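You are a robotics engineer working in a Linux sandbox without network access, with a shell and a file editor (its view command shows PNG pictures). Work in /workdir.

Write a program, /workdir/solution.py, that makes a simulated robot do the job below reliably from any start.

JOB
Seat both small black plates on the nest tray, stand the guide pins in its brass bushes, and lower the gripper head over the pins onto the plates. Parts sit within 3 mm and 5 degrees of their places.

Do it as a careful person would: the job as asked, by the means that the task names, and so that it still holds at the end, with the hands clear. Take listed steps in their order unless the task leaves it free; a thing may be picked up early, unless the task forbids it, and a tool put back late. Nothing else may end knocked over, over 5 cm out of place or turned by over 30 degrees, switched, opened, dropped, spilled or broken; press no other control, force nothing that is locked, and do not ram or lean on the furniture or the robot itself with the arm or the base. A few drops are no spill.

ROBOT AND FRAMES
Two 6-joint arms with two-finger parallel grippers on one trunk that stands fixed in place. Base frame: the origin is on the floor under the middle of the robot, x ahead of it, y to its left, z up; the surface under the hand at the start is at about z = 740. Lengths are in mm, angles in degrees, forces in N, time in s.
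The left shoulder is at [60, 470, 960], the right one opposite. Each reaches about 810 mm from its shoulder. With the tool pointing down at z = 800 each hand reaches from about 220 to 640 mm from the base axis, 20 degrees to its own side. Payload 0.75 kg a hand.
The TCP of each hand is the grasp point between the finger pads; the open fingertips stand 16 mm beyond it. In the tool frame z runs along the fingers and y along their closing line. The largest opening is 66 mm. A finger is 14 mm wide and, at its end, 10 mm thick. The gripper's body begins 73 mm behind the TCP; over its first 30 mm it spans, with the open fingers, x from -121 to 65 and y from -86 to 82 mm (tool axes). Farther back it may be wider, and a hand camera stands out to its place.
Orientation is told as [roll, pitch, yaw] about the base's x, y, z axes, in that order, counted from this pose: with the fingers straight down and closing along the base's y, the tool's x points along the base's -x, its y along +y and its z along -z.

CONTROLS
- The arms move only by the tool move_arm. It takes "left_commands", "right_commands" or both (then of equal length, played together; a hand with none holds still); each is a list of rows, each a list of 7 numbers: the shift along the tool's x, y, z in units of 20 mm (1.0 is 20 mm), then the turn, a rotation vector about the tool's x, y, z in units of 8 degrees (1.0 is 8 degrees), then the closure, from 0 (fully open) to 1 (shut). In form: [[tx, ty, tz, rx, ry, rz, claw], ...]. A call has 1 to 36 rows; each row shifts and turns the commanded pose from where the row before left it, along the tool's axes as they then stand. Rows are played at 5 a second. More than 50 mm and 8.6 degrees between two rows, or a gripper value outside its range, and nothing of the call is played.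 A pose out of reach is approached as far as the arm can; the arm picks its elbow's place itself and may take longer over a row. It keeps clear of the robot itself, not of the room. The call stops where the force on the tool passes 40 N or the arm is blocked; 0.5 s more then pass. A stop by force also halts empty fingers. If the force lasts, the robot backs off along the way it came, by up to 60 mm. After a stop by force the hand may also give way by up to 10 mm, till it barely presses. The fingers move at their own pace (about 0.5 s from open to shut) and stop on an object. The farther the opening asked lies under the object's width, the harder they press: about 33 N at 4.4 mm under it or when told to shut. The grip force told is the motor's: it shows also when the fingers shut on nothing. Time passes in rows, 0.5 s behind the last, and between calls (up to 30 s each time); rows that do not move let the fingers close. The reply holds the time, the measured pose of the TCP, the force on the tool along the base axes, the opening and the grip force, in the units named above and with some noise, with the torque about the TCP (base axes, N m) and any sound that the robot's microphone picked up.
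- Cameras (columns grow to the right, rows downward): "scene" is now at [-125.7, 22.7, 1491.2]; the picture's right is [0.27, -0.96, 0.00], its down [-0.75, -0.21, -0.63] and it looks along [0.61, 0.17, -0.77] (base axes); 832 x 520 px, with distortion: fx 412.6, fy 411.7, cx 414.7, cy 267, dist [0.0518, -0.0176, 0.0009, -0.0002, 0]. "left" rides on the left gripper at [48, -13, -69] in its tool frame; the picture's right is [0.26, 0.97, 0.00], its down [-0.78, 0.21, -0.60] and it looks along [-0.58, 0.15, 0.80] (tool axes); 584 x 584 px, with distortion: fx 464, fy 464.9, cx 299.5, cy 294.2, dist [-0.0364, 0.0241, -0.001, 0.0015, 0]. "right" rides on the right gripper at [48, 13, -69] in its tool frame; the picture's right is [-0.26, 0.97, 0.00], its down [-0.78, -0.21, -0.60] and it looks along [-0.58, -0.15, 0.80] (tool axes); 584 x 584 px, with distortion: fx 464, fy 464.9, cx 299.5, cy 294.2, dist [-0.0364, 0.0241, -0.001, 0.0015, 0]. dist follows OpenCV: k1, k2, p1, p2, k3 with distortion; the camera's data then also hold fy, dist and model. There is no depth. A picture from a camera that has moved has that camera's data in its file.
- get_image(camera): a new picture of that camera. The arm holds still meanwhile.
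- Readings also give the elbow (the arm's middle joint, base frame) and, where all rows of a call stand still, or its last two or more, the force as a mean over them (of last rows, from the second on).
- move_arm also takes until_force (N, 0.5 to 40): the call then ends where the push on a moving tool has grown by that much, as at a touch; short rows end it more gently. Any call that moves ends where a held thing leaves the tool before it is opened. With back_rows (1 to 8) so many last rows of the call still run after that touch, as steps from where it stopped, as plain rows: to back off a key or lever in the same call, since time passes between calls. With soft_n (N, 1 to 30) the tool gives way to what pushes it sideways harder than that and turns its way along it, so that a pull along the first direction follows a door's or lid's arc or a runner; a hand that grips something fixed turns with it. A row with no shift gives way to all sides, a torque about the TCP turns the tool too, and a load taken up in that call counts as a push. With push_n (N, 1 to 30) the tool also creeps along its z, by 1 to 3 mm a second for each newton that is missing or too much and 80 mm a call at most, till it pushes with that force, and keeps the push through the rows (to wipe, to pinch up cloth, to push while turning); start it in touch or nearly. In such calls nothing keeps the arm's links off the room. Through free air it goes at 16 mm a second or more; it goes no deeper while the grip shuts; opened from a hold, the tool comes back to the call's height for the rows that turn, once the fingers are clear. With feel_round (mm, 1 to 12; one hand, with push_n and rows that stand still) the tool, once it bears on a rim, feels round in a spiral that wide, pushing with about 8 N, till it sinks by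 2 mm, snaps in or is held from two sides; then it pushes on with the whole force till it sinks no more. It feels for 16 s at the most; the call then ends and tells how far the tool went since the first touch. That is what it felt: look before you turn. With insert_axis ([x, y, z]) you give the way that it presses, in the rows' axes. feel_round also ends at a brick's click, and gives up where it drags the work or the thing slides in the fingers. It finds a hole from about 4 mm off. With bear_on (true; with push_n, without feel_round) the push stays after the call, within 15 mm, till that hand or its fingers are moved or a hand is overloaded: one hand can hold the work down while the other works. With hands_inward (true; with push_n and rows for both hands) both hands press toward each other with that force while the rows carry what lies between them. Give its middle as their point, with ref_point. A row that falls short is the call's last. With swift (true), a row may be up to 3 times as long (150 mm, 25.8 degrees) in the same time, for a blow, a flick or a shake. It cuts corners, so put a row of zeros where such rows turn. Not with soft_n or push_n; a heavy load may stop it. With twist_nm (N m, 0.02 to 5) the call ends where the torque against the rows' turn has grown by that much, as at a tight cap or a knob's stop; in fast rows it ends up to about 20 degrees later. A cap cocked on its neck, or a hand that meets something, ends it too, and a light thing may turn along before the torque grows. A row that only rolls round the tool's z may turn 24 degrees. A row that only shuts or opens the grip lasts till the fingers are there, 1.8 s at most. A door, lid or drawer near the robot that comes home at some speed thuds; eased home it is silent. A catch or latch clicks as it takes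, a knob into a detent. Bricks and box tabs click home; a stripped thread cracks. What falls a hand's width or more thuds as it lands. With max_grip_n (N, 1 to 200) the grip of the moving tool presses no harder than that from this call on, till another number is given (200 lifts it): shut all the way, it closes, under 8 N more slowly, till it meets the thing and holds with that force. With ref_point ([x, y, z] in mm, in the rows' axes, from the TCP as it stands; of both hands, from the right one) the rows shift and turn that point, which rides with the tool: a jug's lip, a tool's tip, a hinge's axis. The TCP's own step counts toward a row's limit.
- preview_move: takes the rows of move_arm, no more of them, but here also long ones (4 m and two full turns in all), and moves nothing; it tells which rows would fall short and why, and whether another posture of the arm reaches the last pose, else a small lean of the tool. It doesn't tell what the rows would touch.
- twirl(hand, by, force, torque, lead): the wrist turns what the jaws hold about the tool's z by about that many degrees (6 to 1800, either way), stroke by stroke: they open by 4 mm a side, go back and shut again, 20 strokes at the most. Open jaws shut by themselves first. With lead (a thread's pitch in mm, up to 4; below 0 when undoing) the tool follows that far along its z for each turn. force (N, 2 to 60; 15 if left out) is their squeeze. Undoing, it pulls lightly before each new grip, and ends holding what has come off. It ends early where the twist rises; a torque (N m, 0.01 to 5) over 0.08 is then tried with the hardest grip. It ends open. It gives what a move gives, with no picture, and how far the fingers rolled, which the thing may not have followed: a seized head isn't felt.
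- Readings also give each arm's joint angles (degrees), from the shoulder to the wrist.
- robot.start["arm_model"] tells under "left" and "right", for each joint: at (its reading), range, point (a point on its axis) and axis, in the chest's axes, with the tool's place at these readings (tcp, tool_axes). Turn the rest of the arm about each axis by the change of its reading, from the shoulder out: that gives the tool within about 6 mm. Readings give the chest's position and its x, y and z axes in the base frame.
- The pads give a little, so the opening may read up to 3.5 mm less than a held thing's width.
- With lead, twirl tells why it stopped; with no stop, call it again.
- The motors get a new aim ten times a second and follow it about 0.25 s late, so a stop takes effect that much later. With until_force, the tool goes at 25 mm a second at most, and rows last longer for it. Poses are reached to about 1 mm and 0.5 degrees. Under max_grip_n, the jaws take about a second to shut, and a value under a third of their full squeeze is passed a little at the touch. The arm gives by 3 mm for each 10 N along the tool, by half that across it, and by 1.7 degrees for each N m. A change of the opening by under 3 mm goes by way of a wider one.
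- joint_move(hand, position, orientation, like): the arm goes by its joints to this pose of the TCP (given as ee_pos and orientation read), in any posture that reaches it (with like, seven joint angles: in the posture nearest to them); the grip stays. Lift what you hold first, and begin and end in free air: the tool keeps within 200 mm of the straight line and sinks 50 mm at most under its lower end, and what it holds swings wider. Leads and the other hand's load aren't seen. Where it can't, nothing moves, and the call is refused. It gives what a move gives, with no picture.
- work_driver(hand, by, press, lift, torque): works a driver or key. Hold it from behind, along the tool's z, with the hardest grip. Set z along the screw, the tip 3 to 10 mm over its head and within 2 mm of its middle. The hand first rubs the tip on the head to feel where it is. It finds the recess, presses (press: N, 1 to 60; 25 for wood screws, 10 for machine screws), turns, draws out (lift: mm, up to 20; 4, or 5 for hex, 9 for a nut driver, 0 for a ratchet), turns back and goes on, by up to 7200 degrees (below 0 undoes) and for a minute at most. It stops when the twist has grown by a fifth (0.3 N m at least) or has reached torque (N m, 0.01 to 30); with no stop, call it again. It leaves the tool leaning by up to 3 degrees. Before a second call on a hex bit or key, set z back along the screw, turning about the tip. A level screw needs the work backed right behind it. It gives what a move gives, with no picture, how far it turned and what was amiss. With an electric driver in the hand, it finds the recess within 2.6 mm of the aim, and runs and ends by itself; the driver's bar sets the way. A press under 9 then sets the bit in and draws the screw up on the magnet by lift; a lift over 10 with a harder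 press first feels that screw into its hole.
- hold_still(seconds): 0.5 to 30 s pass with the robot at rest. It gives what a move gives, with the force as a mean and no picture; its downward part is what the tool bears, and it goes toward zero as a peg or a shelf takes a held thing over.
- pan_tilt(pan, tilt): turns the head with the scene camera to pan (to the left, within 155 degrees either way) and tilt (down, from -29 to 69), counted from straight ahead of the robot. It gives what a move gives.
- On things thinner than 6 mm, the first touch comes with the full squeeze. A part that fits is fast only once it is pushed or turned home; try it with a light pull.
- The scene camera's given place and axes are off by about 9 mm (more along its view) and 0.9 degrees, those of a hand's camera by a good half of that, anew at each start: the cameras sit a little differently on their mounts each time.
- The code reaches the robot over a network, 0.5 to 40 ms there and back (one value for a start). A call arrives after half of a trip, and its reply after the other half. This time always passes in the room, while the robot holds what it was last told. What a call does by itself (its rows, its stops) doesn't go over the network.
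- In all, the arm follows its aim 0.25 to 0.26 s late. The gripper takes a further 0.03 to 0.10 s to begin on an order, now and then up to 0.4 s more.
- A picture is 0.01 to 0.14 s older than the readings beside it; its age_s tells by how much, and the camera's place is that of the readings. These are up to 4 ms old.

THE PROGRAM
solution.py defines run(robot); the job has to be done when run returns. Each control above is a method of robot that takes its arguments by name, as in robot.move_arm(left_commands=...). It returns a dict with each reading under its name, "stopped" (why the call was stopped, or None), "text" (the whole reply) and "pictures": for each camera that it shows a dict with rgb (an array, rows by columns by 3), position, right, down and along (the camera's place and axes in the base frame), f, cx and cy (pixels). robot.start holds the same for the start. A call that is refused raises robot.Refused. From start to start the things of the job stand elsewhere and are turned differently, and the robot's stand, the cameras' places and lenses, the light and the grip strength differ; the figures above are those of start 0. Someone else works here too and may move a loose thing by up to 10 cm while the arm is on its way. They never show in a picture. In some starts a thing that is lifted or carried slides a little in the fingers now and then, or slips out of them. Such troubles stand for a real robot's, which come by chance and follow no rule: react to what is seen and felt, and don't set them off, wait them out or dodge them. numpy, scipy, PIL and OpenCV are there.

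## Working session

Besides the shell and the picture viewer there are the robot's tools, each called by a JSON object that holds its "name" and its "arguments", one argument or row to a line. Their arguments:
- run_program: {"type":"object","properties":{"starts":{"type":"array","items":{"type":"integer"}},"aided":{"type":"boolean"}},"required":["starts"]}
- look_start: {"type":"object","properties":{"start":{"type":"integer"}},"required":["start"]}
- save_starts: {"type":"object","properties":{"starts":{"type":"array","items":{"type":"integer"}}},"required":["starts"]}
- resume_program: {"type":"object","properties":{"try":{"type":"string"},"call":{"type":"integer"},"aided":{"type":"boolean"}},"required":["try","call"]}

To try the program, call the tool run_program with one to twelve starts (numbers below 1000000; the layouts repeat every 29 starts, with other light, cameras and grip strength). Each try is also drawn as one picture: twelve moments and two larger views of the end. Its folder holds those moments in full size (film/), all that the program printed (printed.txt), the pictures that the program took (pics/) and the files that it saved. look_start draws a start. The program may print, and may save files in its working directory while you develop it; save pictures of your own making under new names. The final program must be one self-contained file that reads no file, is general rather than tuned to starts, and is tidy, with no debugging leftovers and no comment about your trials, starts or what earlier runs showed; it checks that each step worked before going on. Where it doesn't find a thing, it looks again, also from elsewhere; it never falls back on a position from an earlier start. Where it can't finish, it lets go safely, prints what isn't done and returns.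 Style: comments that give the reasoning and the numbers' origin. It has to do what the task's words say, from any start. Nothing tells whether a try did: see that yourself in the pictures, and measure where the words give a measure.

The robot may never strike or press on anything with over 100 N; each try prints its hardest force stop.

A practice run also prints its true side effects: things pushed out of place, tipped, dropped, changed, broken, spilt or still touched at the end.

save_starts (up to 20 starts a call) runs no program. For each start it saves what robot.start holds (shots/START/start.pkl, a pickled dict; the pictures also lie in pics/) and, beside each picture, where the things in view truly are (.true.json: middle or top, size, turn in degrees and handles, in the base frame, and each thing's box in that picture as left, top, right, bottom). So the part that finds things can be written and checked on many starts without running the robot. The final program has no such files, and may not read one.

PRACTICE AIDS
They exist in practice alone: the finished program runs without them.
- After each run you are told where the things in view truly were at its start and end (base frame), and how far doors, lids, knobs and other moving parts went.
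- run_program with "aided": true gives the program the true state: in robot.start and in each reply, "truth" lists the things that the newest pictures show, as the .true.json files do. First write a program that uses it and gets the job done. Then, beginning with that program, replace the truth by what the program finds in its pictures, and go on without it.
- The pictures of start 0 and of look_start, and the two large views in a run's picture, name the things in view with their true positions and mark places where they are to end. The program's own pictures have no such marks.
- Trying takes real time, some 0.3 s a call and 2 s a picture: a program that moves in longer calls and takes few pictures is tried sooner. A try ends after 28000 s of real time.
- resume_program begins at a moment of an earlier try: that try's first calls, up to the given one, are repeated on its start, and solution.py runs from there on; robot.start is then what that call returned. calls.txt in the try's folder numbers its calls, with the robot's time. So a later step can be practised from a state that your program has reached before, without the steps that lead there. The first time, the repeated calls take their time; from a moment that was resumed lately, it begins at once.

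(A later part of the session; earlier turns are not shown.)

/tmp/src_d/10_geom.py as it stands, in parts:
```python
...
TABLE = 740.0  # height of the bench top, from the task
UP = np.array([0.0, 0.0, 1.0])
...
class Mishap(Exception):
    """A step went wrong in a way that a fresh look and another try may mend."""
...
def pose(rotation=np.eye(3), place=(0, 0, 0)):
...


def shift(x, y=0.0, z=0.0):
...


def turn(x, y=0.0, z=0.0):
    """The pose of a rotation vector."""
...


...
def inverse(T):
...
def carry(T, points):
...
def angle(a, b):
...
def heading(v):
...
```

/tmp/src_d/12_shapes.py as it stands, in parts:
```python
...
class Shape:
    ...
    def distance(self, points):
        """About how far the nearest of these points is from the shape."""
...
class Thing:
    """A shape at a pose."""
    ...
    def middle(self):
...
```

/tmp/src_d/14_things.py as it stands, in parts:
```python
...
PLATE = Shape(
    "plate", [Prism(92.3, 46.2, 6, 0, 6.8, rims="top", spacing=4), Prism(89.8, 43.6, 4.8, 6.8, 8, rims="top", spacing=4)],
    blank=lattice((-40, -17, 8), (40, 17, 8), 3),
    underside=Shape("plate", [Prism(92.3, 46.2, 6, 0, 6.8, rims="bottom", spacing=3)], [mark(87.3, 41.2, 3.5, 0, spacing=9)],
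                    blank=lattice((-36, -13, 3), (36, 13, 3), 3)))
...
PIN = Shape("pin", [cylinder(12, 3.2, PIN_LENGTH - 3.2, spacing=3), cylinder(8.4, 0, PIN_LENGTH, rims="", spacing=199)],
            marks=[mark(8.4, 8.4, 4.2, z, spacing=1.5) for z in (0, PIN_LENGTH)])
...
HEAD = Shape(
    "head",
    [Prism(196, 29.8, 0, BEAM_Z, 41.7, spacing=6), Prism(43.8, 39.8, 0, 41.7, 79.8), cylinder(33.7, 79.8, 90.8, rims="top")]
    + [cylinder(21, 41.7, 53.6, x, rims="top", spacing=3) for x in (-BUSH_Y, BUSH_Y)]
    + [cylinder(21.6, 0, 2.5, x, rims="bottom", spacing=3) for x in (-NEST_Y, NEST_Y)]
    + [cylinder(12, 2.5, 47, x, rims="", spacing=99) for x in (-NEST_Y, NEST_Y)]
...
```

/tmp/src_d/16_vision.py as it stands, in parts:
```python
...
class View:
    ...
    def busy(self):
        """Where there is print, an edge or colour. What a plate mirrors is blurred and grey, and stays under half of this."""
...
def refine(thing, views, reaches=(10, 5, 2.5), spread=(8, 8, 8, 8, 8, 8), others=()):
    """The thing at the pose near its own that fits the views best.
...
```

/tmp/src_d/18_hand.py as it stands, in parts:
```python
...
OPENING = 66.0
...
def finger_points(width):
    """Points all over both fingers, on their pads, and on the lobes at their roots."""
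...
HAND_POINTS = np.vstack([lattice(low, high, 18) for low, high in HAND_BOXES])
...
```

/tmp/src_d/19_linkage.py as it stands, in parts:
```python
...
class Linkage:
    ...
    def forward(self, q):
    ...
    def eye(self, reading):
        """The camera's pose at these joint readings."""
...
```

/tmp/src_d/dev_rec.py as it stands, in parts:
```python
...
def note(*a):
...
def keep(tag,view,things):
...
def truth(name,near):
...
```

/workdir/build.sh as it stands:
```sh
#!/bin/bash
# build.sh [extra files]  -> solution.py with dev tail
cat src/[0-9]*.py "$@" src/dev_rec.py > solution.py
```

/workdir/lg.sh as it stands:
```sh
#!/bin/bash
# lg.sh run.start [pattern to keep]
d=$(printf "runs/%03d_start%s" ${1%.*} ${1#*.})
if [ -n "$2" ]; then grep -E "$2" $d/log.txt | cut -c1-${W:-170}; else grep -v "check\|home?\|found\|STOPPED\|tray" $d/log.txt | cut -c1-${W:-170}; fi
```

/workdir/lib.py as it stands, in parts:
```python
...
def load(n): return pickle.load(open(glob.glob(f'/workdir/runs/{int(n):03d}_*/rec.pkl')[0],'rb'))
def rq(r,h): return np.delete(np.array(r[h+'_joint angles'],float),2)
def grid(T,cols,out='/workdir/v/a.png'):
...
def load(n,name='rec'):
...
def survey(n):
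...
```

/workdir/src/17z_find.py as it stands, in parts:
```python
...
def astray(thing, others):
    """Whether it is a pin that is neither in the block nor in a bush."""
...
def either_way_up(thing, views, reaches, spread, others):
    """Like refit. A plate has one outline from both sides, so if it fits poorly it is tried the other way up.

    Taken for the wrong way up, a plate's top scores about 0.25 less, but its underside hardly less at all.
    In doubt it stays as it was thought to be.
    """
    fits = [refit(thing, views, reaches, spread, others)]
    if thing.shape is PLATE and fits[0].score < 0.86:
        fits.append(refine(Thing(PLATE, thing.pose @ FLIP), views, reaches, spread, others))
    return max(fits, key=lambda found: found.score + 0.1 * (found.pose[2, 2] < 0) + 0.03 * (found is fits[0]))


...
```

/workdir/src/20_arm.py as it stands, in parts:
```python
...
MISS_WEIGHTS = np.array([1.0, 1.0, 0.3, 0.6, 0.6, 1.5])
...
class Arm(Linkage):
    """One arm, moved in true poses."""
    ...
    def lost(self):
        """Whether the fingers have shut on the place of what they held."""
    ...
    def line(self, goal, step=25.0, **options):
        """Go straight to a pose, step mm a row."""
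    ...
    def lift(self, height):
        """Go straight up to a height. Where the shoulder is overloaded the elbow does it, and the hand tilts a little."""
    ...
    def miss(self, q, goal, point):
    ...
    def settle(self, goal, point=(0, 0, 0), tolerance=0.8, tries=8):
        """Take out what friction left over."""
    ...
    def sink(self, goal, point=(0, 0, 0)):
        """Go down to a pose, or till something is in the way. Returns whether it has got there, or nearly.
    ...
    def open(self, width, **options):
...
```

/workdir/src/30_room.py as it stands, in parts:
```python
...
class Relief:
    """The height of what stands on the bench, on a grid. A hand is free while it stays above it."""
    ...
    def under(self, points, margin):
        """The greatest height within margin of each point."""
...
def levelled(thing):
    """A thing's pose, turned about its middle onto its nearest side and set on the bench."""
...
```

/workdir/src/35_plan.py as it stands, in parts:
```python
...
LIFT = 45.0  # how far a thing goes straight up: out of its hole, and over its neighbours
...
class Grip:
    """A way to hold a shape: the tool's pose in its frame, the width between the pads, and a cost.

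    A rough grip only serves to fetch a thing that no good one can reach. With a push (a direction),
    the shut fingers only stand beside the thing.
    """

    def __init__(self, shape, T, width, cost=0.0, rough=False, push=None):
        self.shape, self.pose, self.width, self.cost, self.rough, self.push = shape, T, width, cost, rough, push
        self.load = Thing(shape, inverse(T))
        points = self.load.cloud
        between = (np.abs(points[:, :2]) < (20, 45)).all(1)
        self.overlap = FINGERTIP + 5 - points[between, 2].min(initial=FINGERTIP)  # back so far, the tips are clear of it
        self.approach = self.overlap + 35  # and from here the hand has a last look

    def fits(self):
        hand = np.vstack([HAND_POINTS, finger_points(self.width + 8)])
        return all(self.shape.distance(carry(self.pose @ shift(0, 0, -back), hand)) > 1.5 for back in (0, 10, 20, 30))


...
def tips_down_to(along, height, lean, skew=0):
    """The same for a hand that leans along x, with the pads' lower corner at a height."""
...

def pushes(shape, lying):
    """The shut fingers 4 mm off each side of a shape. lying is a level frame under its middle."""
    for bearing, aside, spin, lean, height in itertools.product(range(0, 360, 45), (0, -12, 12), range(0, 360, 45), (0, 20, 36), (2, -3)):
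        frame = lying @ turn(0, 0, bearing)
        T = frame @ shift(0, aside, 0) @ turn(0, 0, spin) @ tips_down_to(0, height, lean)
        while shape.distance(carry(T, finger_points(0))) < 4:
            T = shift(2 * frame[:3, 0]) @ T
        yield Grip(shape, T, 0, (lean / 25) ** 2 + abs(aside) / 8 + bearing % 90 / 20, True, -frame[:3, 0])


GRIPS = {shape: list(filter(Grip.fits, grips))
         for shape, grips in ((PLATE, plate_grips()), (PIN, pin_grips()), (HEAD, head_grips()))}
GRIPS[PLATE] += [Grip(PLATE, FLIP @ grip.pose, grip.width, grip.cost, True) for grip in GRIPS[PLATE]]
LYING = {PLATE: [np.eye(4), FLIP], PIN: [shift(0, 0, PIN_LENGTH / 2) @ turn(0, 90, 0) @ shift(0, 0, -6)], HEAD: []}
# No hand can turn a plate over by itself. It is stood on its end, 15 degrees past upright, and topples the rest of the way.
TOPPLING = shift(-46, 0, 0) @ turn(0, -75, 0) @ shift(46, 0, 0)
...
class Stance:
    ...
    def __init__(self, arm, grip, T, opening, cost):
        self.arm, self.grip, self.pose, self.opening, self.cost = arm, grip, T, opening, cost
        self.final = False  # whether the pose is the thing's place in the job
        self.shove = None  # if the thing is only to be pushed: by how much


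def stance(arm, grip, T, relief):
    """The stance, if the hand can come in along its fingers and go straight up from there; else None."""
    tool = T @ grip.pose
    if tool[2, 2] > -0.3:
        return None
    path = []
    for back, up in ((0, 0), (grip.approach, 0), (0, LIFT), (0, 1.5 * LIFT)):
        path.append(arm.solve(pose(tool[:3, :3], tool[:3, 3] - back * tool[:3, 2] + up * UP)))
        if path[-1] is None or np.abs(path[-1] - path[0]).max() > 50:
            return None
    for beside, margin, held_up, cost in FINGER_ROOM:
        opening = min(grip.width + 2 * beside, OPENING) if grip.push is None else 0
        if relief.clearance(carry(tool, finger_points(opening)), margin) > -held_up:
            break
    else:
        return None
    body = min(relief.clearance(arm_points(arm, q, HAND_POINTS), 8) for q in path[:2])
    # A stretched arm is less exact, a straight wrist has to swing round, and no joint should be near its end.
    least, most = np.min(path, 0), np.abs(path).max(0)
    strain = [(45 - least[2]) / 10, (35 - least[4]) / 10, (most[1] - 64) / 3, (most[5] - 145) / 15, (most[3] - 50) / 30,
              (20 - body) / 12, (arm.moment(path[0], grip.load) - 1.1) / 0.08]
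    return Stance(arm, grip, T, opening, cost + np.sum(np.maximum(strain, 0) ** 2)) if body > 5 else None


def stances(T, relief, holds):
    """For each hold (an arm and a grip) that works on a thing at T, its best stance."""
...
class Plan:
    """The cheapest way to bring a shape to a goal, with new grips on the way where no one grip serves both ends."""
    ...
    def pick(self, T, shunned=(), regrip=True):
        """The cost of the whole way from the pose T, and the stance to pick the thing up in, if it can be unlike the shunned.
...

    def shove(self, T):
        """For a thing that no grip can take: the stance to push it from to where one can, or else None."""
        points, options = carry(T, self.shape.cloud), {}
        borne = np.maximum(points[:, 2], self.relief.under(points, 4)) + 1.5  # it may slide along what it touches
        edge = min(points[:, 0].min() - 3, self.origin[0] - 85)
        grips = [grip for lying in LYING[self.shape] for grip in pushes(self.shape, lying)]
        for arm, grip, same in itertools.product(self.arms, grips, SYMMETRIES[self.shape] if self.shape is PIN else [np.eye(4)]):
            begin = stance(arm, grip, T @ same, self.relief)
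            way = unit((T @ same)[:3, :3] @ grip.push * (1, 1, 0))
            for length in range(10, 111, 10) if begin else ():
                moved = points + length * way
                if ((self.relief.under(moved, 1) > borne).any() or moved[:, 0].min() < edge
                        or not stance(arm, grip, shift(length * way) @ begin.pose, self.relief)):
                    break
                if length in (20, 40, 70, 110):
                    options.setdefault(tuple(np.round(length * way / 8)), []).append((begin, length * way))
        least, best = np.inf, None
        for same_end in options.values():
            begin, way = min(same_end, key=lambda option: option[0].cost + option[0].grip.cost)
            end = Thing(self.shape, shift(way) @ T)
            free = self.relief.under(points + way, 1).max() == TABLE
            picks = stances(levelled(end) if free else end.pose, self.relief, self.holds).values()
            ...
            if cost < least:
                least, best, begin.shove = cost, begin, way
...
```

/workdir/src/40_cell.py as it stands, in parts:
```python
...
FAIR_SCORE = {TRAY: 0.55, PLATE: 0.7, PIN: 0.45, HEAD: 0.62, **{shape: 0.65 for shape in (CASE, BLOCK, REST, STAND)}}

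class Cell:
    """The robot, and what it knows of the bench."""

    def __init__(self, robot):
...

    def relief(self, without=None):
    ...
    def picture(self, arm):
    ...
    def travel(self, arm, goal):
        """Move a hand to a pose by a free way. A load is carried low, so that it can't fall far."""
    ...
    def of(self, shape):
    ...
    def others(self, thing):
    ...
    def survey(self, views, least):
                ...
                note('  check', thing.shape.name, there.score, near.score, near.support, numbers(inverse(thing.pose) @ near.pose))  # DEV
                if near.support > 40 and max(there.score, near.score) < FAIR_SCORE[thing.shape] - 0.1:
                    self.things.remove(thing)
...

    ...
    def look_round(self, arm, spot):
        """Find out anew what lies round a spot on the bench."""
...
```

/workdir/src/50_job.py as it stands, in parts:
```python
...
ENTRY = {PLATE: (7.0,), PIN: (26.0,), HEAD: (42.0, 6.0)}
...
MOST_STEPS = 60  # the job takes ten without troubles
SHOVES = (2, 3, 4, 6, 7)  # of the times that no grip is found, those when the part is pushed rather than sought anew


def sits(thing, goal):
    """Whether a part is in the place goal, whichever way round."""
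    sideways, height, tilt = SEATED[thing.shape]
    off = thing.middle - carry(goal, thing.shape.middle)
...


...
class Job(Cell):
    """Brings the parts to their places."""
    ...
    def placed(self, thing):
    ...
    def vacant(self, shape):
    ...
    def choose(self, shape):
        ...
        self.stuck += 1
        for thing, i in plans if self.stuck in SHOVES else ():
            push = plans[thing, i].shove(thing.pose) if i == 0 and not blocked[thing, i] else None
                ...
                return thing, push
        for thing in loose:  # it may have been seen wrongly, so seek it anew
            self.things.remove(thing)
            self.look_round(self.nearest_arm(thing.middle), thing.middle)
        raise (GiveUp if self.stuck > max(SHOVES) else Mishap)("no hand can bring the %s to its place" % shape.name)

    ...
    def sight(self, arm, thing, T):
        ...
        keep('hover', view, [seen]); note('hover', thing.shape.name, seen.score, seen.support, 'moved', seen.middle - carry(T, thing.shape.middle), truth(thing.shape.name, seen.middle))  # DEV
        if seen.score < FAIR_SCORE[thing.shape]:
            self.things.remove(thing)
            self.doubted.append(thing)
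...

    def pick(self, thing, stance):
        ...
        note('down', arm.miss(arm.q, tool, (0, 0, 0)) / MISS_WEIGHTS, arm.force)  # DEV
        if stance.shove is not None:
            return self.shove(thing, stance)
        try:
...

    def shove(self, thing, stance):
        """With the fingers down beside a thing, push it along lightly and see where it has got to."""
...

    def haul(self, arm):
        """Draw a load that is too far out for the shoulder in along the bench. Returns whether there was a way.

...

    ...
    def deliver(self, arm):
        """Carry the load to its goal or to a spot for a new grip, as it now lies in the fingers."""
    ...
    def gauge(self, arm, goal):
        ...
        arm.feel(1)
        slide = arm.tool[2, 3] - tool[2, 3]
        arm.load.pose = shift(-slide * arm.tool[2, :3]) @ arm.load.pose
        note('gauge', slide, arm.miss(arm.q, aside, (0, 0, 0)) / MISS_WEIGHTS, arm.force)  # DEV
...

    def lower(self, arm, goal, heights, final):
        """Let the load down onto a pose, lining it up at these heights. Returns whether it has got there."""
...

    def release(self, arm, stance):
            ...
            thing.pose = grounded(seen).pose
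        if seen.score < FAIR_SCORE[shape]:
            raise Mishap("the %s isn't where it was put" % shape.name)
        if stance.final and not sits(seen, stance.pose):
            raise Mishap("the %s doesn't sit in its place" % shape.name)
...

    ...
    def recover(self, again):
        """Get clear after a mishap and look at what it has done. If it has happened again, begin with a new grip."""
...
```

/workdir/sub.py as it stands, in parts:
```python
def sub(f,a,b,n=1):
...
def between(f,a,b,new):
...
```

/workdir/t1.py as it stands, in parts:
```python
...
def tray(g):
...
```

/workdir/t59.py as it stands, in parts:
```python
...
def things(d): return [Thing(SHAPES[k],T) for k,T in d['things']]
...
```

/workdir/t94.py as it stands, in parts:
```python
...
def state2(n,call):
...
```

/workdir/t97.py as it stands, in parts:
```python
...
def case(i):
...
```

```bash
cd /workdir && cat > /tmp/e.py <<'EOF'
from sub import *
sub('17z_find', """    Taken for the wrong way up, a plate's top scores about 0.25 less, but its underside hardly less at all.
    In doubt it stays as it was thought to be.""", """    Taken for the wrong way up, a plate's top scores 0.07 less or worse, but its underside may score just as well.
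    In doubt it stays as it was thought to be.""")
sub('17z_find', "found.score + 0.1 * (found.pose[2, 2] < 0) + 0.03 * (found is fits[0])", "found.score + 0.035 * (found.pose[2, 2] < 0) + 0.02 * (found is fits[0])")
sub('40_cell', """

class Cell:""", """# Under this share a known thing counts as gone. Where nothing is, a pin scores up to 0.38.
LEAST_SCORE = {shape: max(score - 0.1, 0.45) for shape, score in FAIR_SCORE.items()}


class Cell:""")
sub('40_cell', "max(there.score, near.score) < FAIR_SCORE[thing.shape] - 0.1:", "max(there.score, near.score) < LEAST_SCORE[thing.shape]:")
sub('50_job', "if seen.score < FAIR_SCORE[thing.shape]:\n            self.things.remove(thing)", "if seen.score < LEAST_SCORE[thing.shape]:\n            self.things.remove(thing)")
sub('50_job', """        if seen.score < FAIR_SCORE[shape]:
            raise Mishap("the %s isn't""", """        if seen.score < FAIR_SCORE[shape]:
            self.things.remove(thing)
            raise Mishap("the %s isn't""")
between('50_job', "        slide = arm.tool[2, 3] - tool[2, 3]\n", "    def lower(self", '''        slide, held = arm.tool[2, 3] - tool[2, 3], arm.load.pose
        arm.load.pose = shift(-slide * arm.tool[2, :3]) @ held
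        note('gauge', slide, arm.miss(arm.q, aside, (0, 0, 0)) / MISS_WEIGHTS, arm.force)  # DEV
        if slide > 12:  # held near its top, it would swing aside on the bush's rim
            self.regrip(arm, shift((carry(arm.tool, arm.load.middle) - carry(goal, PIN.middle)) * (1, 1, 0)) @ goal, held)
        arm.lift(arm.tool[2, 3] + ENTRY[PIN][0] + 6)

    def regrip(self, arm, T, held):
        """Let a pin stand on its foot near the pose T, which sets it upright, and take it again as it was held."""
        arm.open(28)
        view = self.picture(arm)
        seen = refine(Thing(PIN, T), [view], (24, 12, 6, 3), (3, 3, 0.5, 0.3, 0.3, 0.3), self.others(None))
        keep('stood', view, [seen]); note('stood', seen.score, seen.support, seen.middle - carry(T, PIN.middle), seen.middle, truth('pin', seen.middle))  # DEV
        T = seen.pose if seen.score > FAIR_SCORE[PIN] else T
        tool = T @ inverse(held)
        arm.settle(shift((arm.tool[2, 3] - tool[2, 3]) * UP) @ tool, tolerance=1.2, tries=4)
        arm.sink(tool)
        arm.open(0)
        if arm.lost():
            raise Mishap("the pin fell over")
        arm.load.pose = inverse(arm.tool) @ T
        arm.load.pose[1, 3] -= arm.load.middle[1]

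''')
EOF
cat sub.py; PYTHONPATH=.:$PYTHONPATH python /tmp/e.py; grep -n -A8 "def gauge" src/50_job.py | head -5; grep -n "def lower" src/50_job.py; grep -n -A22 "^class Thing" src/12_shapes.py
```

```text
def sub(f,a,b,n=1):
    f='/workdir/src/'+f.replace('.py','')+'.py' if '/' not in f else f
    s=open(f).read(); assert s.count(a)>=1,(f,a); open(f,'w').write(s.replace(a,b) if n==0 else s.replace(a,b,n))
def between(f,a,b,new):
    f='/workdir/src/'+f.replace('.py','')+'.py' if '/' not in f else f
    s=open(f).read(); i=s.index(a); j=s.index(b,i) if b else len(s); open(f,'w').write(s[:i]+new+s[j:])
261:    def gauge(self, arm, goal):
262-        """Find out how far a pin has slid, by setting its foot on the tray's base beside the bush."""
263-        tool = goal @ inverse(arm.load.pose)
264-        inward = 5 * unit((self.tray.middle - goal[:3, 3]) * (1, 1, 0))  # to the middle of the free part
265-        aside = min((shift(inward + x * self.tray.pose[:3, 0]) @ tool for x in (-35, 35)),
292:    def lower(self, arm, goal, heights, final):
123:class Thing:
124-    """A shape at a pose."""
125-
126-    def __init__(self, shape, T, score=0.0, support=0):
127-        self.shape, self.pose = shape, T
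128-        self.score, self.support = score, support  # the share of its edge points that pictures bore out, of how many
129-
130-    @property
131-    def middle(self):
132-        return carry(self.pose, self.shape.middle)
133-
134-    @property
135-    def corners(self):
136-        return carry(self.pose, self.shape.corners)
137-
138-    @property
139-    def cloud(self):
140-        return carry(self.pose, self.shape.cloud)
141-
142-    def hides(self, eye, points, margin):
143-        back = inverse(self.pose)
144-        return self.shape.hides(carry(back, eye), carry(back, points), margin)
```

```bash
cd /workdir && cat > exp_slide.py <<'EOF'


# ---- DEV: drag plates by the top; pins held too high
def drag_test(self,thing,force,d):
    best=None
    for arm in self.arms.values():
        for spin,lean in itertools.product((0,90,180,270),(0,15,30)):
            g=Grip(PLATE,turn(0,0,spin)@tips_down_to(0,10,lean),0,0,True,UP); st=stance(arm,g,thing.pose,self.relief())
            if st and stance(arm,g,shift(d)@thing.pose,self.relief()) and (best is None or st.cost+lean/20<best[0]): best=st.cost+lean/20,st,lean
    if not best: return
    st=best[1]; arm=st.arm; self.busy=arm; arm.open(0); tool=st.pose@st.grip.pose
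    self.travel(arm,shift(30*UP)@tool); arm.line(shift(5*UP)@tool); arm.settle(shift(5*UP)@tool,tolerance=1.5,tries=3)
    t0=(self.picture(arm),truth('plate',thing.middle))[1]
    if force<0:
        arm.line(shift(0,0,-2+force)@tool,step=4); note('pressed',arm.tool[2,3]-tool[2,3],arm.force); a=arm.tool
        arm.line(shift(d+(0,0,-2+force))@tool,step=5)
    else:
        arm.sink(shift(-2*UP)@tool); a=arm.tool; note('touch',arm.tool[2,3]-tool[2,3],arm.force)
        arm.line(shift(d)@arm.tool,step=5,push_n=force); arm.wound=np.zeros(6)
    note('dragged',force,'lean',best[2],arm.tool[:3,3]-a[:3,3],arm.force); arm.lift(arm.tool[2,3]+50); arm.open(OPENING)
    v=self.picture(arm); t1=truth('plate',thing.middle); note('DRAG',force,d,t0,t1)
    thing.pose=shift(np.array(t1[0])-t0[0])@shift(thing.middle)@turn(0,0,t1[1]-t0[1])@shift(-thing.middle)@thing.pose
def work(self):
    thing=min(self.of(PLATE),key=lambda t:t.middle[2])
    for i,f in enumerate((3,6,-3,-6)):
        try: drag_test(self,thing,f,thing.pose[:3,i//2]*25*(-1)**i)
        except Mishap as e: note('MISHAP',e)
    _open=Arm.open
    for k,s in enumerate((42,30,44,20,44,38)):
        try:
            pins=self.of(PIN); thing=([p for p in pins if astray(p,self.others(p))] or [p for p in pins if self.placed(p)] or pins)[0]
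            goal=self.vacant(PIN)[0]; self.plan=Plan(PIN,goal,self.arms.values(),self.others(thing),self.origin); pick=self.plan.pick(thing.pose)[1]
            if astray(thing,self.others(thing)): s=0
            def opn(arm,w,**k):
                if w==0 and s: T=shift(s*UP)@arm.tool; arm.line(T,step=10); arm.settle(T)
                _open(arm,w,**k)
            Arm.open=opn; note('SLIDE',s,pick.arm.side,angle((pick.pose@pick.grip.pose)[:3,2],-UP))
            try: self.pick(thing,pick)
            finally: Arm.open=_open
            if self.busy.load: self.busy.load.pose=shift(s*self.busy.tool[2,:3])@self.busy.load.pose; self.busy.lift(self.busy.tool[2,3]+40)
            while self.busy.load: self.deliver(self.busy)
        except Mishap as e:
            note('MISHAP',e); self.recover(True)
Job.work=work
EOF
./build.sh exp_slide.py && python -c "import solution"
```

```text
(no output)
```

{"name": "run_program", "arguments": {
  "starts": [23,19],
  "aided": true
}}

```text
start 23: the program ran to its end; ended at 836 s after 378 calls; force stops 0; side effects: none; picture: runs/046_start23/film.png
truly, at the start (base frame, mm): small black plate middle [584.0, 103.0, 744.0], turned -159.0 degrees; guide pin middle [315.0, 71.0, 792.0], turned -98.0 degrees; small black plate middle [310.0, -35.0, 752.0], turned -58.0 degrees; guide pin middle [365.0, 64.0, 792.0], turned -98.0 degrees; gripper head middle [520.0, -10.0, 785.0], turned -175.0 degrees; nest tray middle [315.0, 240.0, 757.0], turned -90.0 degrees; ribbed rest middle [455.0, 115.0, 748.0], turned -90.0 degrees; parking stand middle [555.0, 245.0, 761.0], turned -90.0 degrees; red plug middle [392.0, 452.0, 746.0], turned -90.0 degrees; blue plug middle [324.0, 452.0, 746.0], turned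 -90.0 degrees; pin block middle [340.0, 68.0, 752.0], turned -98.0 degrees; yellow plug middle [256.0, 452.0, 746.0], turned -90.0 degrees; case middle [317.0, -108.0, 748.0], turned -98.0 degrees; blue plug middle [358.0, 542.0, 746.0], turned -90.0 degrees; case middle [440.0, -105.0, 748.0], turned -92.0 degrees; red plug middle [426.0, 542.0, 746.0], turned -90.0 degrees
truly, at the end (base frame, mm): small black plate middle [586.0, 114.0, 744.0], turned -159.0 degrees; guide pin middle [315.0, 71.0, 792.0], turned -98.0 degrees; small black plate middle [310.0, -35.0, 752.0], turned -58.0 degrees; guide pin middle [315.0, 156.0, 801.0], turned 101.0 degrees; gripper head middle [520.0, -10.0, 785.0], turned -175.0 degrees; blue plug middle [358.0, 542.0, 746.0], turned -90.0 degrees; yellow plug middle [290.0, 542.0, 746.0], turned -90.0 degrees; brown mailer right front ear middle [280.0, -514.0, 741.0], turned to -0.0 degrees (shut 90.0, open 0.0); brown mailer right outer wall middle [353.0, -527.0, 741.0], turned to -0.0 degrees (shut 90.0, open 0.0); blue plug middle [324.0, 452.0, 746.0], turned -90.0 degrees; brown mailer right wall top middle [353.0, -560.0, 741.0], turned to -0.0 degrees (shut 90.0, open 0.0); brown mailer right inner wall middle [353.0, -591.0, 741.0], turned to -0.0 degrees (shut 90.0, open 0.0); red plug middle [392.0, 452.0, 746.0], turned -90.0 degrees; yellow plug middle [256.0, 452.0, 746.0], turned -90.0 degrees; red plug middle [426.0, 542.0, 746.0], turned -90.0 degrees; brown mailer right back ear middle [426.0, -514.0, 741.0], turned to 0.0 degrees (shut 90.0, open 0.0)
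truly, parts that move: brown mailer right outer wall turns from 90 (shut) to 0 (open) degrees: -0 at the start, -0 to -0 on the way, -0 at the end; brown mailer right wall top turns from 90 (shut) to 0 (open) degrees: -0 at the start, -0 to -0 on the way, -0 at the end; brown mailer right front ear turns from 90 (shut) to 0 (open) degrees: -0 at the start, -0 to -0 on the way, -0 at the end; brown mailer right inner wall turns from 90 (shut) to 0 (open) degrees: -0 at the start, -0 to -0 on the way, -0 at the end; brown mailer right back ear turns from 90 (shut) to 0 (open) degrees: 0 at the start, 0 to 0 on the way, 0 at the end; brown mailer front wall turns from 90 (shut) to 0 (open) degrees: 0 at the start, 0 to 0 on the way, 0 at the end; brown mailer back wall turns from 90 (shut) to 0 (open) degrees: -0 at the start, -0 to -0 on the way, -0 at the end; brown mailer right lid wing turns from 90 (shut) to 0 (open) degrees: 0 at the start, 0 to 0 on the way, 0 at the end
The plates are seated, the pins stand in the bushes, and the head rests on the plates.
calls 379 pics 64 cpu 220

start 19: the program ran to its end; ended at 899 s after 412 calls; force stops 0; side effects: none; picture: runs/046_start19/film.png
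truly, at the start (base frame, mm): small black plate middle [502.0, 93.0, 744.0], turned -43.0 degrees; guide pin middle [323.0, -102.0, 792.0], turned -83.0 degrees; small black plate middle [493.0, -210.0, 752.0], turned 50.0 degrees; guide pin middle [373.0, -96.0, 792.0], turned -83.0 degrees; gripper head middle [620.0, -69.0, 785.0], turned -111.0 degrees; nest tray middle [365.0, 90.0, 757.0], turned -90.0 degrees; pin block middle [348.0, -99.0, 752.0], turned -83.0 degrees; case middle [370.0, -255.0, 748.0], turned -87.0 degrees; yellow plug middle [306.0, 301.0, 746.0], turned -90.0 degrees; blue plug middle [374.0, 301.0, 746.0], turned -90.0 degrees; ribbed rest middle [505.0, -35.0, 748.0], turned -90.0 degrees; red plug middle [442.0, 301.0, 746.0], turned -90.0 degrees; parking stand middle [605.0, 95.0, 761.0], turned -90.0 degrees; case middle [476.0, -288.0, 748.0], turned -97.0 degrees; yellow plug middle [340.0, 391.0, 746.0], turned -90.0 degrees; brown mailer left inner wall middle [403.0, -389.0, 741.0], turned to -0.0 degrees (shut 90.0, open 0.0)
truly, at the end (base frame, mm): small black plate middle [517.0, 95.0, 744.0], turned -48.0 degrees; guide pin middle [323.0, -102.0, 792.0], turned -83.0 degrees; small black plate middle [493.0, -210.0, 752.0], turned 50.0 degrees; guide pin middle [365.0, 6.0, 801.0], turned 0.0 degrees; gripper head middle [755.0, -53.0, 760.0], turned -103.0 degrees; brown mailer front wall middle [329.0, -565.0, 741.0], turned to 0.0 degrees (shut 90.0, open 0.0); brown mailer left front ear middle [330.0, -465.0, 741.0], turned to -0.0 degrees (shut 90.0, open 0.0); brown mailer middle [403.0, -565.0, 741.0], turned -90.0 degrees; brown mailer left outer wall middle [403.0, -452.0, 741.0], turned to -0.0 degrees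 (shut 90.0, open 0.0); yellow plug middle [340.0, 391.0, 746.0], turned -90.0 degrees; brown mailer left wall top middle [403.0, -420.0, 741.0], turned to -0.0 degrees (shut 90.0, open 0.0); brown mailer right front ear middle [330.0, -665.0, 741.0], turned to -0.0 degrees (shut 90.0, open 0.0); blue plug middle [408.0, 391.0, 746.0], turned -90.0 degrees; brown mailer left inner wall middle [403.0, -389.0, 741.0], turned to -0.0 degrees (shut 90.0, open 0.0); brown mailer back wall middle [478.0, -565.0, 741.0], turned to -0.0 degrees (shut 90.0, open 0.0); brown mailer left back ear middle [476.0, -465.0, 741.0], turned to 0.0 degrees (shut 90.0, open 0.0)
truly, parts that move: brown mailer left inner wall turns from 90 (shut) to 0 (open) degrees: -0 at the start, -0 to -0 on the way, -0 at the end; brown mailer front wall turns from 90 (shut) to 0 (open) degrees: 0 at the start, 0 to 0 on the way, 0 at the end; brown mailer left front ear turns from 90 (shut) to 0 (open) degrees: -0 at the start, -0 to -0 on the way, -0 at the end; brown mailer left outer wall turns from 90 (shut) to 0 (open) degrees: -0 at the start, -0 to -0 on the way, -0 at the end; brown mailer left wall top turns from 90 (shut) to 0 (open) degrees: -0 at the start, -0 to -0 on the way, -0 at the end; brown mailer right front ear turns from 90 (shut) to 0 (open) degrees: -0 at the start, -0 to -0 on the way, -0 at the end; brown mailer left back ear turns from 90 (shut) to 0 (open) degrees: 0 at the start, 0 to 0 on the way, 0 at the end; brown mailer back wall turns from 90 (shut) to 0 (open) degrees: -0 at the start, -0 to -0 on the way, -0 at the end
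The plates are seated, the pins stand in the bushes, and the head rests on the plates.
calls 413 pics 66 cpu 207
```

```bash
cd /workdir; for s in 23 19; do W=200 ./lg.sh 46.$s "DRAG|dragged|pressed|touch|SLIDE|gauge|stood|FELT|after|MISHAP"; done; cat > /tmp/a.py <<'EOF'
from lib import *
last=None
for i,(n,k,r) in enumerate(load('46.19')):
    h=[t['centre'] for t in r.get('truth',[]) if 'head' in t['name']]
    if h and h!=last: print(i,n,h,r.get('left_ee_pos'),r.get('right_ee_pos')); last=h
EOF
python - < /tmp/a.py
```

```text
[78] touch -3.27 [ 2.2 -1.4  1.4]
[79] dragged 3 lean 15 [-6.9 13.2 -0.9] [ 3.8 -3.3  1.6]
[84] DRAG 3 [-9.4 23.2  0.1] ([584.0, 103.0, 744.0], -159.0, 0) ([579.0, 111.0, 744.0], -159.0, 0)
[95] pressed -3.32 [-7.1  4.5  1.5]
[96] dragged -3 lean 15 [-21.2  -4.6  -0.6] [ 8.7 -4.8 -0.9]
[100] DRAG -3 [-23.2  -9.4   0.1] ([579.0, 111.0, 744.0], -159.0, 0) ([567.0, 108.0, 744.0], -159.0, 0)
[110] pressed -4.63 [ 1.5 -0.4  5.7]
[111] dragged -6 lean 15 [15.9 -0.5 -0. ] [-7.9  1.7  9.3]
[116] DRAG -6 [23.2  9.4 -0.1] ([567.0, 108.0, 744.0], -159.0, 0) ([586.0, 114.0, 744.0], -159.0, 0)
[116] SLIDE 42 left 0.14
[144] gauge 42.49 [-1.  -3.5 42.5 -0.9 -0.3  0.4] [-0.8  1.3  5.3]
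[147] stood 0.52 102 [ 1.  -1.3  0. ] [281.3 316.5 800.5] ([279.0, 314.0, 801.0], 90.0, 0)
[155] FELT [ 1.3 -0.1  0.3  0.4 -0.4 -0.1] [-1.   0.3  2. ]
[159] after 0.76 82 [ 0.7 -0.  -0.1] tilt 0.76 True ([315.0, 324.0, 801.0], 90.0, 0)
[159] SLIDE 30 left 0.00
[184] gauge 28.51 [ 0.1 -5.  28.5 -0.9 -0.3  0.4] [-2.6  3.1  6.2]
[187] stood 0.70 100 [ 1.2 -1.1 -0.1] [284.8 157.3 800.7] ([281.0, 155.0, 801.0], 91.0, 0)
[202] FELT [-0.1  0.3 -0.1  1.9  0.3 -0.1] [-0.9  1.4  2.7]
[206] after 0.72 82 [ 0.4  0.3 -0.8] tilt 0.48 True ([315.0, 156.0, 801.0], 90.0, 0)
[206] SLIDE 44 left 0.00
[227] gauge 45.08 [ 0.4 -3.6 45.1 -0.5 -0.7 -1.6] [ 0.  -0.8  4.4]
[231] stood 0.59 101 [ 1.4 -0.6  0.1] [283.3 317.5 800.4] ([281.0, 315.0, 801.0], 97.0, 0)
[239] FELT [ 0.3 -0.4 -0.2  0.2  0.2 -0. ] [-1.3  1.6  7.7]
[244] after 0.77 82 [0.6 0.  0.2] tilt 0.76 True ([315.0, 324.0, 801.0], 97.0, 0)
[244] SLIDE 20 left 0.00
[267] gauge 21.78 [-0.8 -4.9 21.8 -1.4 -0.5  0.1] [-1.9  3.3  6.8]
[270] stood 0.63 100 [ 2.4 -1.8  0.4] [284.9 157.  800.5] ([280.0, 155.0, 801.0], 100.0, 0)
[284] FELT [ 1.1 -0.8  0.2 -1.2 -0.4 -1. ] [0.5 0.7 1.4]
[288] after 0.68 82 [ 0.9  0.2 -1.4] tilt 0.74 True ([315.0, 156.0, 801.0], 100.0, 0)
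[288] SLIDE 44 left 0.00
[315] gauge 43.63 [-0.1 -1.2 43.6 -0.6 -0.6 -0.9] [ 0.9 -2.1  4.6]
[319] stood 0.56 101 [ 2.3 -0.4  0.5] [283.7 320.  800.7] ([281.0, 317.0, 801.0], 115.0, 0)
[332] FELT [ 1.5 -0.4  0.8 -0.1 -0.  -0. ] [-1.8  0.7  3.9]
[336] after 0.78 83 [0.6 0.3 0.7] tilt 0.24 True ([315.0, 324.0, 801.0], 115.0, 0)
[336] SLIDE 38 left 0.00
[359] gauge 38.23 [ 0.5 -1.9 38.2 -1.  -0.5 -1.2] [-0.6  0.6  9.2]
[362] stood 0.65 101 [ 0.4 -2.  -0.1] [284.3 159.5 800.7] ([280.0, 157.0, 801.0], 100.0, 0)
[372] FELT [ 1.2 -0.3 -0.1  1.1  0.6  0. ] [-0.9  0.4  1.8]
[376] after 0.75 82 [ 0.3  0.4 -1.3] tilt 0.32 True ([315.0, 156.0, 801.0], 101.0, 0)
[81] touch -1.50 [-0.4  0.9  1.6]
[82] dragged 3 lean 0 [ -5.8 -11.6  -1.8] [2.4 0.4 5.3]
[87] DRAG 3 [-16.8 -18.5   0. ] ([502.0, 93.0, 744.0], -43.0, 0) ([501.0, 89.0, 744.0], -42.0, 0)
[98] touch -0.50 [-2.5  1.1  1.5]
[99] dragged 6 lean 0 [17.5 12.3 -2.8] [-5.9  4.1  7.8]
[104] DRAG 6 [16.5 18.8 -0. ] ([501.0, 89.0, 744.0], -42.0, 0) ([514.0, 98.0, 744.0], -42.0, 0)
[114] pressed -3.82 [-0.9  1.3  5.6]
[115] dragged -3 lean 15 [ 18.9 -18.3  -0.3] [-6.2  5.4  5.1]
[120] DRAG -3 [ 18.8 -16.5  -0.1] ([514.0, 98.0, 744.0], -42.0, 0) ([530.0, 84.0, 744.0], -47.0, 0)
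[129] pressed -4.03 [-2.   0.4  8.1]
[130] dragged -6 lean 15 [-17.2  15.4   0.2] [ 5.8 -5.   1.4]
[135] DRAG -6 [-17.3  18.    0.1] ([530.0, 84.0, 744.0], -47.0, 0) ([517.0, 95.0, 744.0], -48.0, 0)
[135] SLIDE 42 left 23.09
[162] gauge 42.99 [ 3.6 -4.4 43.  -0.8 -0.9 -0.8] [-0.9  2.8  8.5]
[165] stood 0.73 90 [ 1.8 -0.6  0.9] [334.9 165.9 800.6] ([333.0, 163.0, 801.0], 14.0, 0)
[174] FELT [ 3.   0.3  1.   0.3 -0.  -0.1] [-1.5  0.2  1.1]
[178] after 0.82 79 [ 0.8  0.2 -0.6] tilt 0.21 True ([365.0, 174.0, 801.0], 14.0, 0)
[178] SLIDE 30 left 0.00
[207] gauge 28.08 [ 4.8 -3.  28.1 -1.2 -1.  -0.1] [ 0.9 -1.5 10.2]
[210] stood 0.63 100 [-1.5 -2.8 -0.1] [334.4   7.3 800.6] ([332.0, 5.0, 801.0], -1.0, 0)
[223] FELT [ 3.   0.6  2.4 -0.6 -0.7 -0.4] [-3.6  4.3 -2.2]
[227] after 0.64 82 [ 0.7  0.2 -0.8] tilt 0.92 True ([365.0, 6.0, 801.0], 0.0, 0)
[227] SLIDE 44 left 0.00
[248] gauge 42.35 [ 3.8 -2.4 42.4 -0.7 -0.8 -0.2] [-2.4  2.6  6.4]
[251] stood 0.49 103 [-3.2 -3.3  0.1] [330.5 165.6 800.2] ([329.0, 163.0, 801.0], 0.0, 0)
[262] FELT [ 1.   1.5 -0.   1.2  1.   0.1] [ 0.2 -1.1  1.4]
[266] after 0.74 82 [ 0.5 -0.1 -0.5] tilt 0.61 True ([365.0, 174.0, 801.0], 0.0, 0)
[266] SLIDE 20 left 0.00
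[293] gauge 20.06 [ 1.3 -4.9 20.1 -1.4 -1.3 -0.3] [ 1.8 -3.1  4.2]
[296] stood 0.49 65 [ 1.6 -2.1 -0.1] [333.9   6.4 800.3] ([332.0, 5.0, 801.0], 0.0, 1)
[311] FELT [ 1.5 -1.2 -0.2 -1.2 -0.6 -0.5] [-2.4  3.5 -0.6]
[315] after 0.69 82 [ 1.   0.2 -1.7] tilt 0.85 True ([365.0, 6.0, 801.0], -1.0, 0)
[315] SLIDE 44 left 0.00
[345] gauge 42.12 [ 3.1 -2.4 42.1 -0.8 -1.2 -0. ] [ 1.1 -1.6  7.2]
[348] stood 0.49 102 [-2.7 -2.8 -0. ] [330.2 165.5 800.5] ([329.0, 163.0, 801.0], -1.0, 0)
[360] FELT [ 14.6 -12.    0.2  -1.4  -1.4   0.2] [ 1.1 -2.  -0.5]
[365] FELT [ 1.   1.2  0.1  0.5  0.5 -0.1] [ 0.4 -0.7  1.9]
[369] after 0.72 82 [ 0.9 -0.1  0.5] tilt 0.21 True ([365.0, 174.0, 801.0], -1.0, 0)
[369] SLIDE 38 left 0.00
[390] gauge 36.94 [-0.8 -3.5 36.9 -1.1 -1.1  0.8] [ 3.1 -6.9  6.3]
[393] stood 0.58 100 [ 2.8 -1.5  0.1] [333.3   8.2 800.7] ([331.0, 6.0, 801.0], 0.0, 0)
[406] FELT [ 1.3 -0.6  0.2 -0.3 -1.   0.3] [-2.3  6.3  0.5]
[410] after 0.70 82 [0.9 0.2 0.3] tilt 0.18 True ([365.0, 6.0, 801.0], 0.0, 0)
0 start [[620.0, -69.0, 785.0]] [338.5, 97.7, 1029.4] [305.7, -177.0, 1071.9]
124 move_arm [[754.0, -52.0, 761.0]] [530.6, 77.6, 800.4] [316.5, -523.1, 1021.3]
125 move_arm [[755.0, -53.0, 760.0]] [525.2, 80.1, 771.8] [316.5, -523.1, 1021.3]
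```

```bash
cd /workdir && cat > /tmp/a.py <<'EOF'
from lib import *
L=load('46.19'); job=survey('46.19')[0]; arm=job.arms['left']
H=Thing(HEAD,shift(620,-66,785)@turn(0,0,-111+90)@shift(-HEAD.middle)); H2=Thing(HEAD,shift(620,-66,785)@turn(0,0,-111)@shift(-HEAD.middle))
for i in range(117,127):
    n,k,r=L[i]
    if n=='move_arm':
        q0,q1=[rq(x,'left')+arm.offsets for x in (last,r)]
        d=[min(HEAD.distance(carry(inverse(h.pose)@arm.forward(q0+(q1-q0)*t),np.vstack([HAND_POINTS,finger_points(0)]))) for t in np.linspace(0,1,30)) for h in (H,H2)]
        print(i,len(k['left_commands']),r['left_ee_pos'],r['left_orientation'],r['left_force'],np.round(d),[t['centre'] for t in r['truth'] if 'head' in t['name']],r.get('heard'))
    if 'left_ee_pos' in r: last=r
EOF
python - < /tmp/a.py; ls runs/046_start19/film
```

```text
00_0s.png
01_26s.png
02_50s.png
03_103s.png
04_133s.png
05_175s.png
06_260s.png
07_325s.png
08_422s.png
09_576s.png
10_728s.png
11_899s.pngTraceback (most recent call last):
  File "<stdin>", line 7, in <module>
NameError: name 'last' is not defined. Did you mean: 'list'?
```

```bash
cd /workdir && sed -i "s/^for i in range(117,127):/last=L[116][2] if 'left_ee_pos' in L[116][2] else L[115][2]\nfor i in range(117,127):/" /tmp/a.py && python - < /tmp/a.py; sed -n 120,127p runs/046_start19/calls.txt;  W=150 ./lg.sh 46.19 "found head"
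```

```text
117 2 [529.4, 76.0, 813.8] [3.4, -16.0, -47.2] [0.9, -0.9, -2.8] [67. 90.] [[620.0, -69.0, 785.0]] None
118 3 [529.6, 74.4, 817.7] [3.6, -16.1, -47.2] [0.3, 0.6, -3.0] [70. 96.] [[620.0, -69.0, 785.0]] None
121 3 [531.6, 74.8, 821.3] [3.7, -16.3, -47.3] [0.5, -1.0, -1.7] [ 70. 100.] [[620.0, -69.0, 785.0]] None
122 6 [541.2, 65.2, 929.3] [5.3, -26.2, -47.8] [5.1, -2.6, -1.9] [72. 88.] [[620.0, -69.0, 785.0]] None
123 4 [541.8, 68.4, 903.4] [5.4, -25.5, -52.3] [0.4, -0.5, 1.9] [87. 89.] [[620.0, -69.0, 785.0]] None
124 6 [530.6, 77.6, 800.4] [4.2, -16.7, -52.7] [-3.4, 2.9, 0.6] [68. 88.] [[754.0, -52.0, 761.0]] None
125 3 [525.2, 80.1, 771.8] [3.3, -15.6, -51.7] [-2.6, 2.1, 1.1] [64. 64.] [[755.0, -53.0, 760.0]] None
126 2 [527.2, 80.0, 773.7] [3.6, -16.0, -52.4] [-4.5, 2.9, 1.6] [64. 64.] [[755.0, -53.0, 760.0]] None
120 313.5 s get_image
121 322.1 s move_arm
122 324.6 s move_arm
123 325.9 s move_arm
124 327.6 s move_arm
125 328.8 s move_arm
126 329.7 s move_arm
127 330.7 s hold_still
[72]   found head 0.82 [623.  -63.7 784.8] [-0.3 -0.2 69.5] ([620.0, -69.0, 785.0], -111.0, 0)
```

```bash
cd /workdir && cat > /tmp/e.py <<'EOF'
from sub import *
between('35_plan', "    A rough grip only serves", "        self.load = Thing(shape, inverse(T))", '''    A rough grip only serves to fetch a thing that no good one can reach. With no width, the shut fingers only press on it.
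    """

    def __init__(self, shape, T, width, cost=0.0, rough=False):
        self.shape, self.pose, self.width, self.cost, self.rough = shape, T, width, cost, rough
''')
between('35_plan', "def pushes(shape, lying):", "GRIPS = {", "")
between('35_plan', "LYING = {", "# No hand can turn", "")
sub('35_plan', "OPENING) if grip.push is None else 0", "OPENING) if grip.width else 0")
sub('35_plan', "self.shove = None  # if the thing is only to be pushed: by how much", "self.slide = None  # if the thing is only to be slid along: by how much")
between('35_plan', "    def shove(self, T):", None, '''    def slides(self, thing, bearings):
        """The shifts that a thing is free to make along the bench, each after what it then costs to pick it up."""
        points = thing.cloud
        borne = np.maximum(points[:, 2], self.relief.under(points, 4)) + 1.5  # it may slide along what it touches
        for bearing in bearings:
            for length in range(5, 106, 5):
                way = carry(turn(0, 0, bearing), (length, 0, 0))
                ground = self.relief.under(points + way, 1)
                if (ground > borne).any():
                    break
                if length in (25, 45, 70, 105):
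                    end = Thing(self.shape, shift(way) @ thing.pose)
                    picks = stances(levelled(end) if ground.max() == TABLE else end.pose, self.relief, self.holds).values()
                    yield min([pick.cost + pick.grip.cost + length / 50 for pick in picks] + [80 - length / 10]), way

    def slide(self, thing):
        """For a plate or pin that no grip can take: the stance to slide it with a fingertip to where one can, or None."""
        axis, top = thing.pose[:3, 2 if self.shape is PIN else 0], Relief([thing])
        presses = []
        for arm, along, spin, lean in itertools.product(self.arms, (0, -20, 20), range(0, 360, 45), (0, 20, 36)):
            spot = thing.middle + along * axis
            tool = shift(*spot[:2], top.under(spot, 8)) @ turn(0, 0, heading(axis) + spin) @ tips_down_to(0, 0, lean)
            grip = Grip(self.shape, inverse(thing.pose) @ tool, 0, abs(along) / 10 + (lean / 25) ** 2, True)
            presses.append(stance(arm, grip, thing.pose, self.relief))
        presses = sorted(filter(None, presses), key=lambda press: press.cost + press.grip.cost)
        bearings = heading(axis) + np.arange(0, 360, 180 if self.shape is PIN else 45)  # sideways a pin would roll off
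        for (_, way), press in itertools.product(sorted(self.slides(thing, bearings), key=lambda option: option[0]), presses):
            if all(stance(press.arm, press.grip, shift(part * way) @ thing.pose, self.relief) for part in np.linspace(0, 1, 8)):
                press.slide = way
                return press
        return None
''')
between('50_job', "        for thing, i in plans if self.stuck in SHOVES", "        for thing in loose:  # it may", '''        for thing in loose if shape is not HEAD and self.stuck % 3 else ():
            press = plans[thing, 0].slide(thing)
            note('SLIDE', press and (press.arm.side, press.slide))  # DEV
            if press:
                return thing, press
''')
sub('50_job', "self.stuck > max(SHOVES)", "self.stuck > 5")
between('50_job', "SHOVES = (", "\n\ndef sits", "")
sub('50_job', """        if stance.shove is not None:
            return self.shove(thing, stance)""", """        if stance.slide is not None:
            return self.slide(arm, thing, stance.slide)""")
between('50_job', "    def shove(self, thing, stance):", "    def haul(self", '''    def slide(self, arm, thing, way):
        """With the fingertips on a thing, draw it along and see where it has got to. At 3 N they slip, at 6 N they hold."""
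        begin = arm.tool  # DEV
        arm.line(shift(way) @ arm.tool, step=5, push_n=7)
        note('slid', arm.tool[:3, 3] - begin[:3, 3], arm.force)  # DEV
        arm.lift(arm.tool[2, 3] + LIFT)
        arm.open(OPENING)
        self.things.remove(thing)
        self.look_round(arm, thing.middle + way)

''')
EOF
PYTHONPATH=.:$PYTHONPATH python /tmp/e.py; sed -n 14,20p src/50_job.py; cat > t98.py <<'EOF'
from t97 import *
def show(job,thing,st):
    R=job.relief(); im=cv2.applyColorMap(np.clip((R.height-TABLE)*6,0,255).astype('u1'),cv2.COLORMAP_VIRIDIS); im=cv2.resize(im,None,fx=3,fy=3,interpolation=cv2.INTER_NEAREST)
    if st:
        for M,col in ((np.eye(4),(255,255,255)),(shift(st.slide),(0,0,255))):
            cv2.polylines(im,[cv2.convexHull(np.round(1.5*(carry(M,thing.corners)[:,:2]-R.LOW)).astype('i4'))],True,col,1)
            P=carry(M@st.pose@st.grip.pose,finger_points(st.opening))
            for p in P[P[:,2]<P[:,2].min()+12]: cv2.circle(im,tuple(np.round(1.5*(p[:2]-R.LOW)).astype(int).tolist()),1,col,-1)
    c=(1.5*(thing.middle[:2]-R.LOW)).astype(int); return im[c[1]-200:c[1]+200,c[0]-200:c[0]+200][::-1].copy()
I=[]
for n in ('43.8','43.16',118,'45.43','45.52'):
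    shape=PLATE
    if n==118: job,thing,goal=case(n)
    elif n=='45.52':
        job=state2(n,280); shape=PIN; thing=[t for t in job.of(PIN) if job.placed(t)][0]; thing.pose=job.tray.pose@shift(4,64.5*np.sign(carry(inverse(job.tray.pose),thing.middle)[1]),19.5)@turn(0,90,0)@shift(0,0,-47); goal=job.vacant(PIN)[0]
    else: job=state2(n,999 if n!='45.43' else 160); thing=[t for t in job.of(PLATE) if not job.placed(t)][0]; goal=job.vacant(PLATE)[0]
    plan=Plan(shape,goal,job.arms.values(),job.others(thing),job.origin); t=time.time(); st=plan.slide(thing)
    print(n,len(stances(thing.pose,plan.relief,plan.holds)),'t %.0f'%(time.time()-t),st and (st.arm.side,st.slide,st.opening,round(angle((st.pose@st.grip.pose)[:3,2],-UP)),[round(c) for c,w in plan.slides(thing,[heading(st.slide)])])); I.append(show(job,thing,st))
grid(I,3)
EOF
python t98.py
```

```text
# How far round a part that has landed on a rim feels for its place.
FEEL = {PLATE: 4.0, PIN: 9.0, HEAD: 5.0}
MOST_STEPS = 60  # the job takes ten without troubles


def sits(thing, goal):
    """Whether a part is in the place goal, whichever way round."""
43.8 0 t 27 ('left', array([  0.25, 105.  ,   0.  ]), 0, 0, [78, 76, 24, 22])
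43.16 0 t 9 ('left', array([  0.19, 105.  ,   0.  ]), 0, 0, [78, 76, 73, 22])
118 0 t 13 ('left', array([ -25.28, -101.91,    0.  ]), 0, 0, [78, 76, 73, 70])
45.43 0 t 44 ('left', array([69.98,  1.76,  0.  ]), 0, 0, [78, 10, 2, 2])
45.52 0 t 3 ('left', array([69.99,  1.01,  0.  ]), 0, 0, [78, 76, 6, 8])
```

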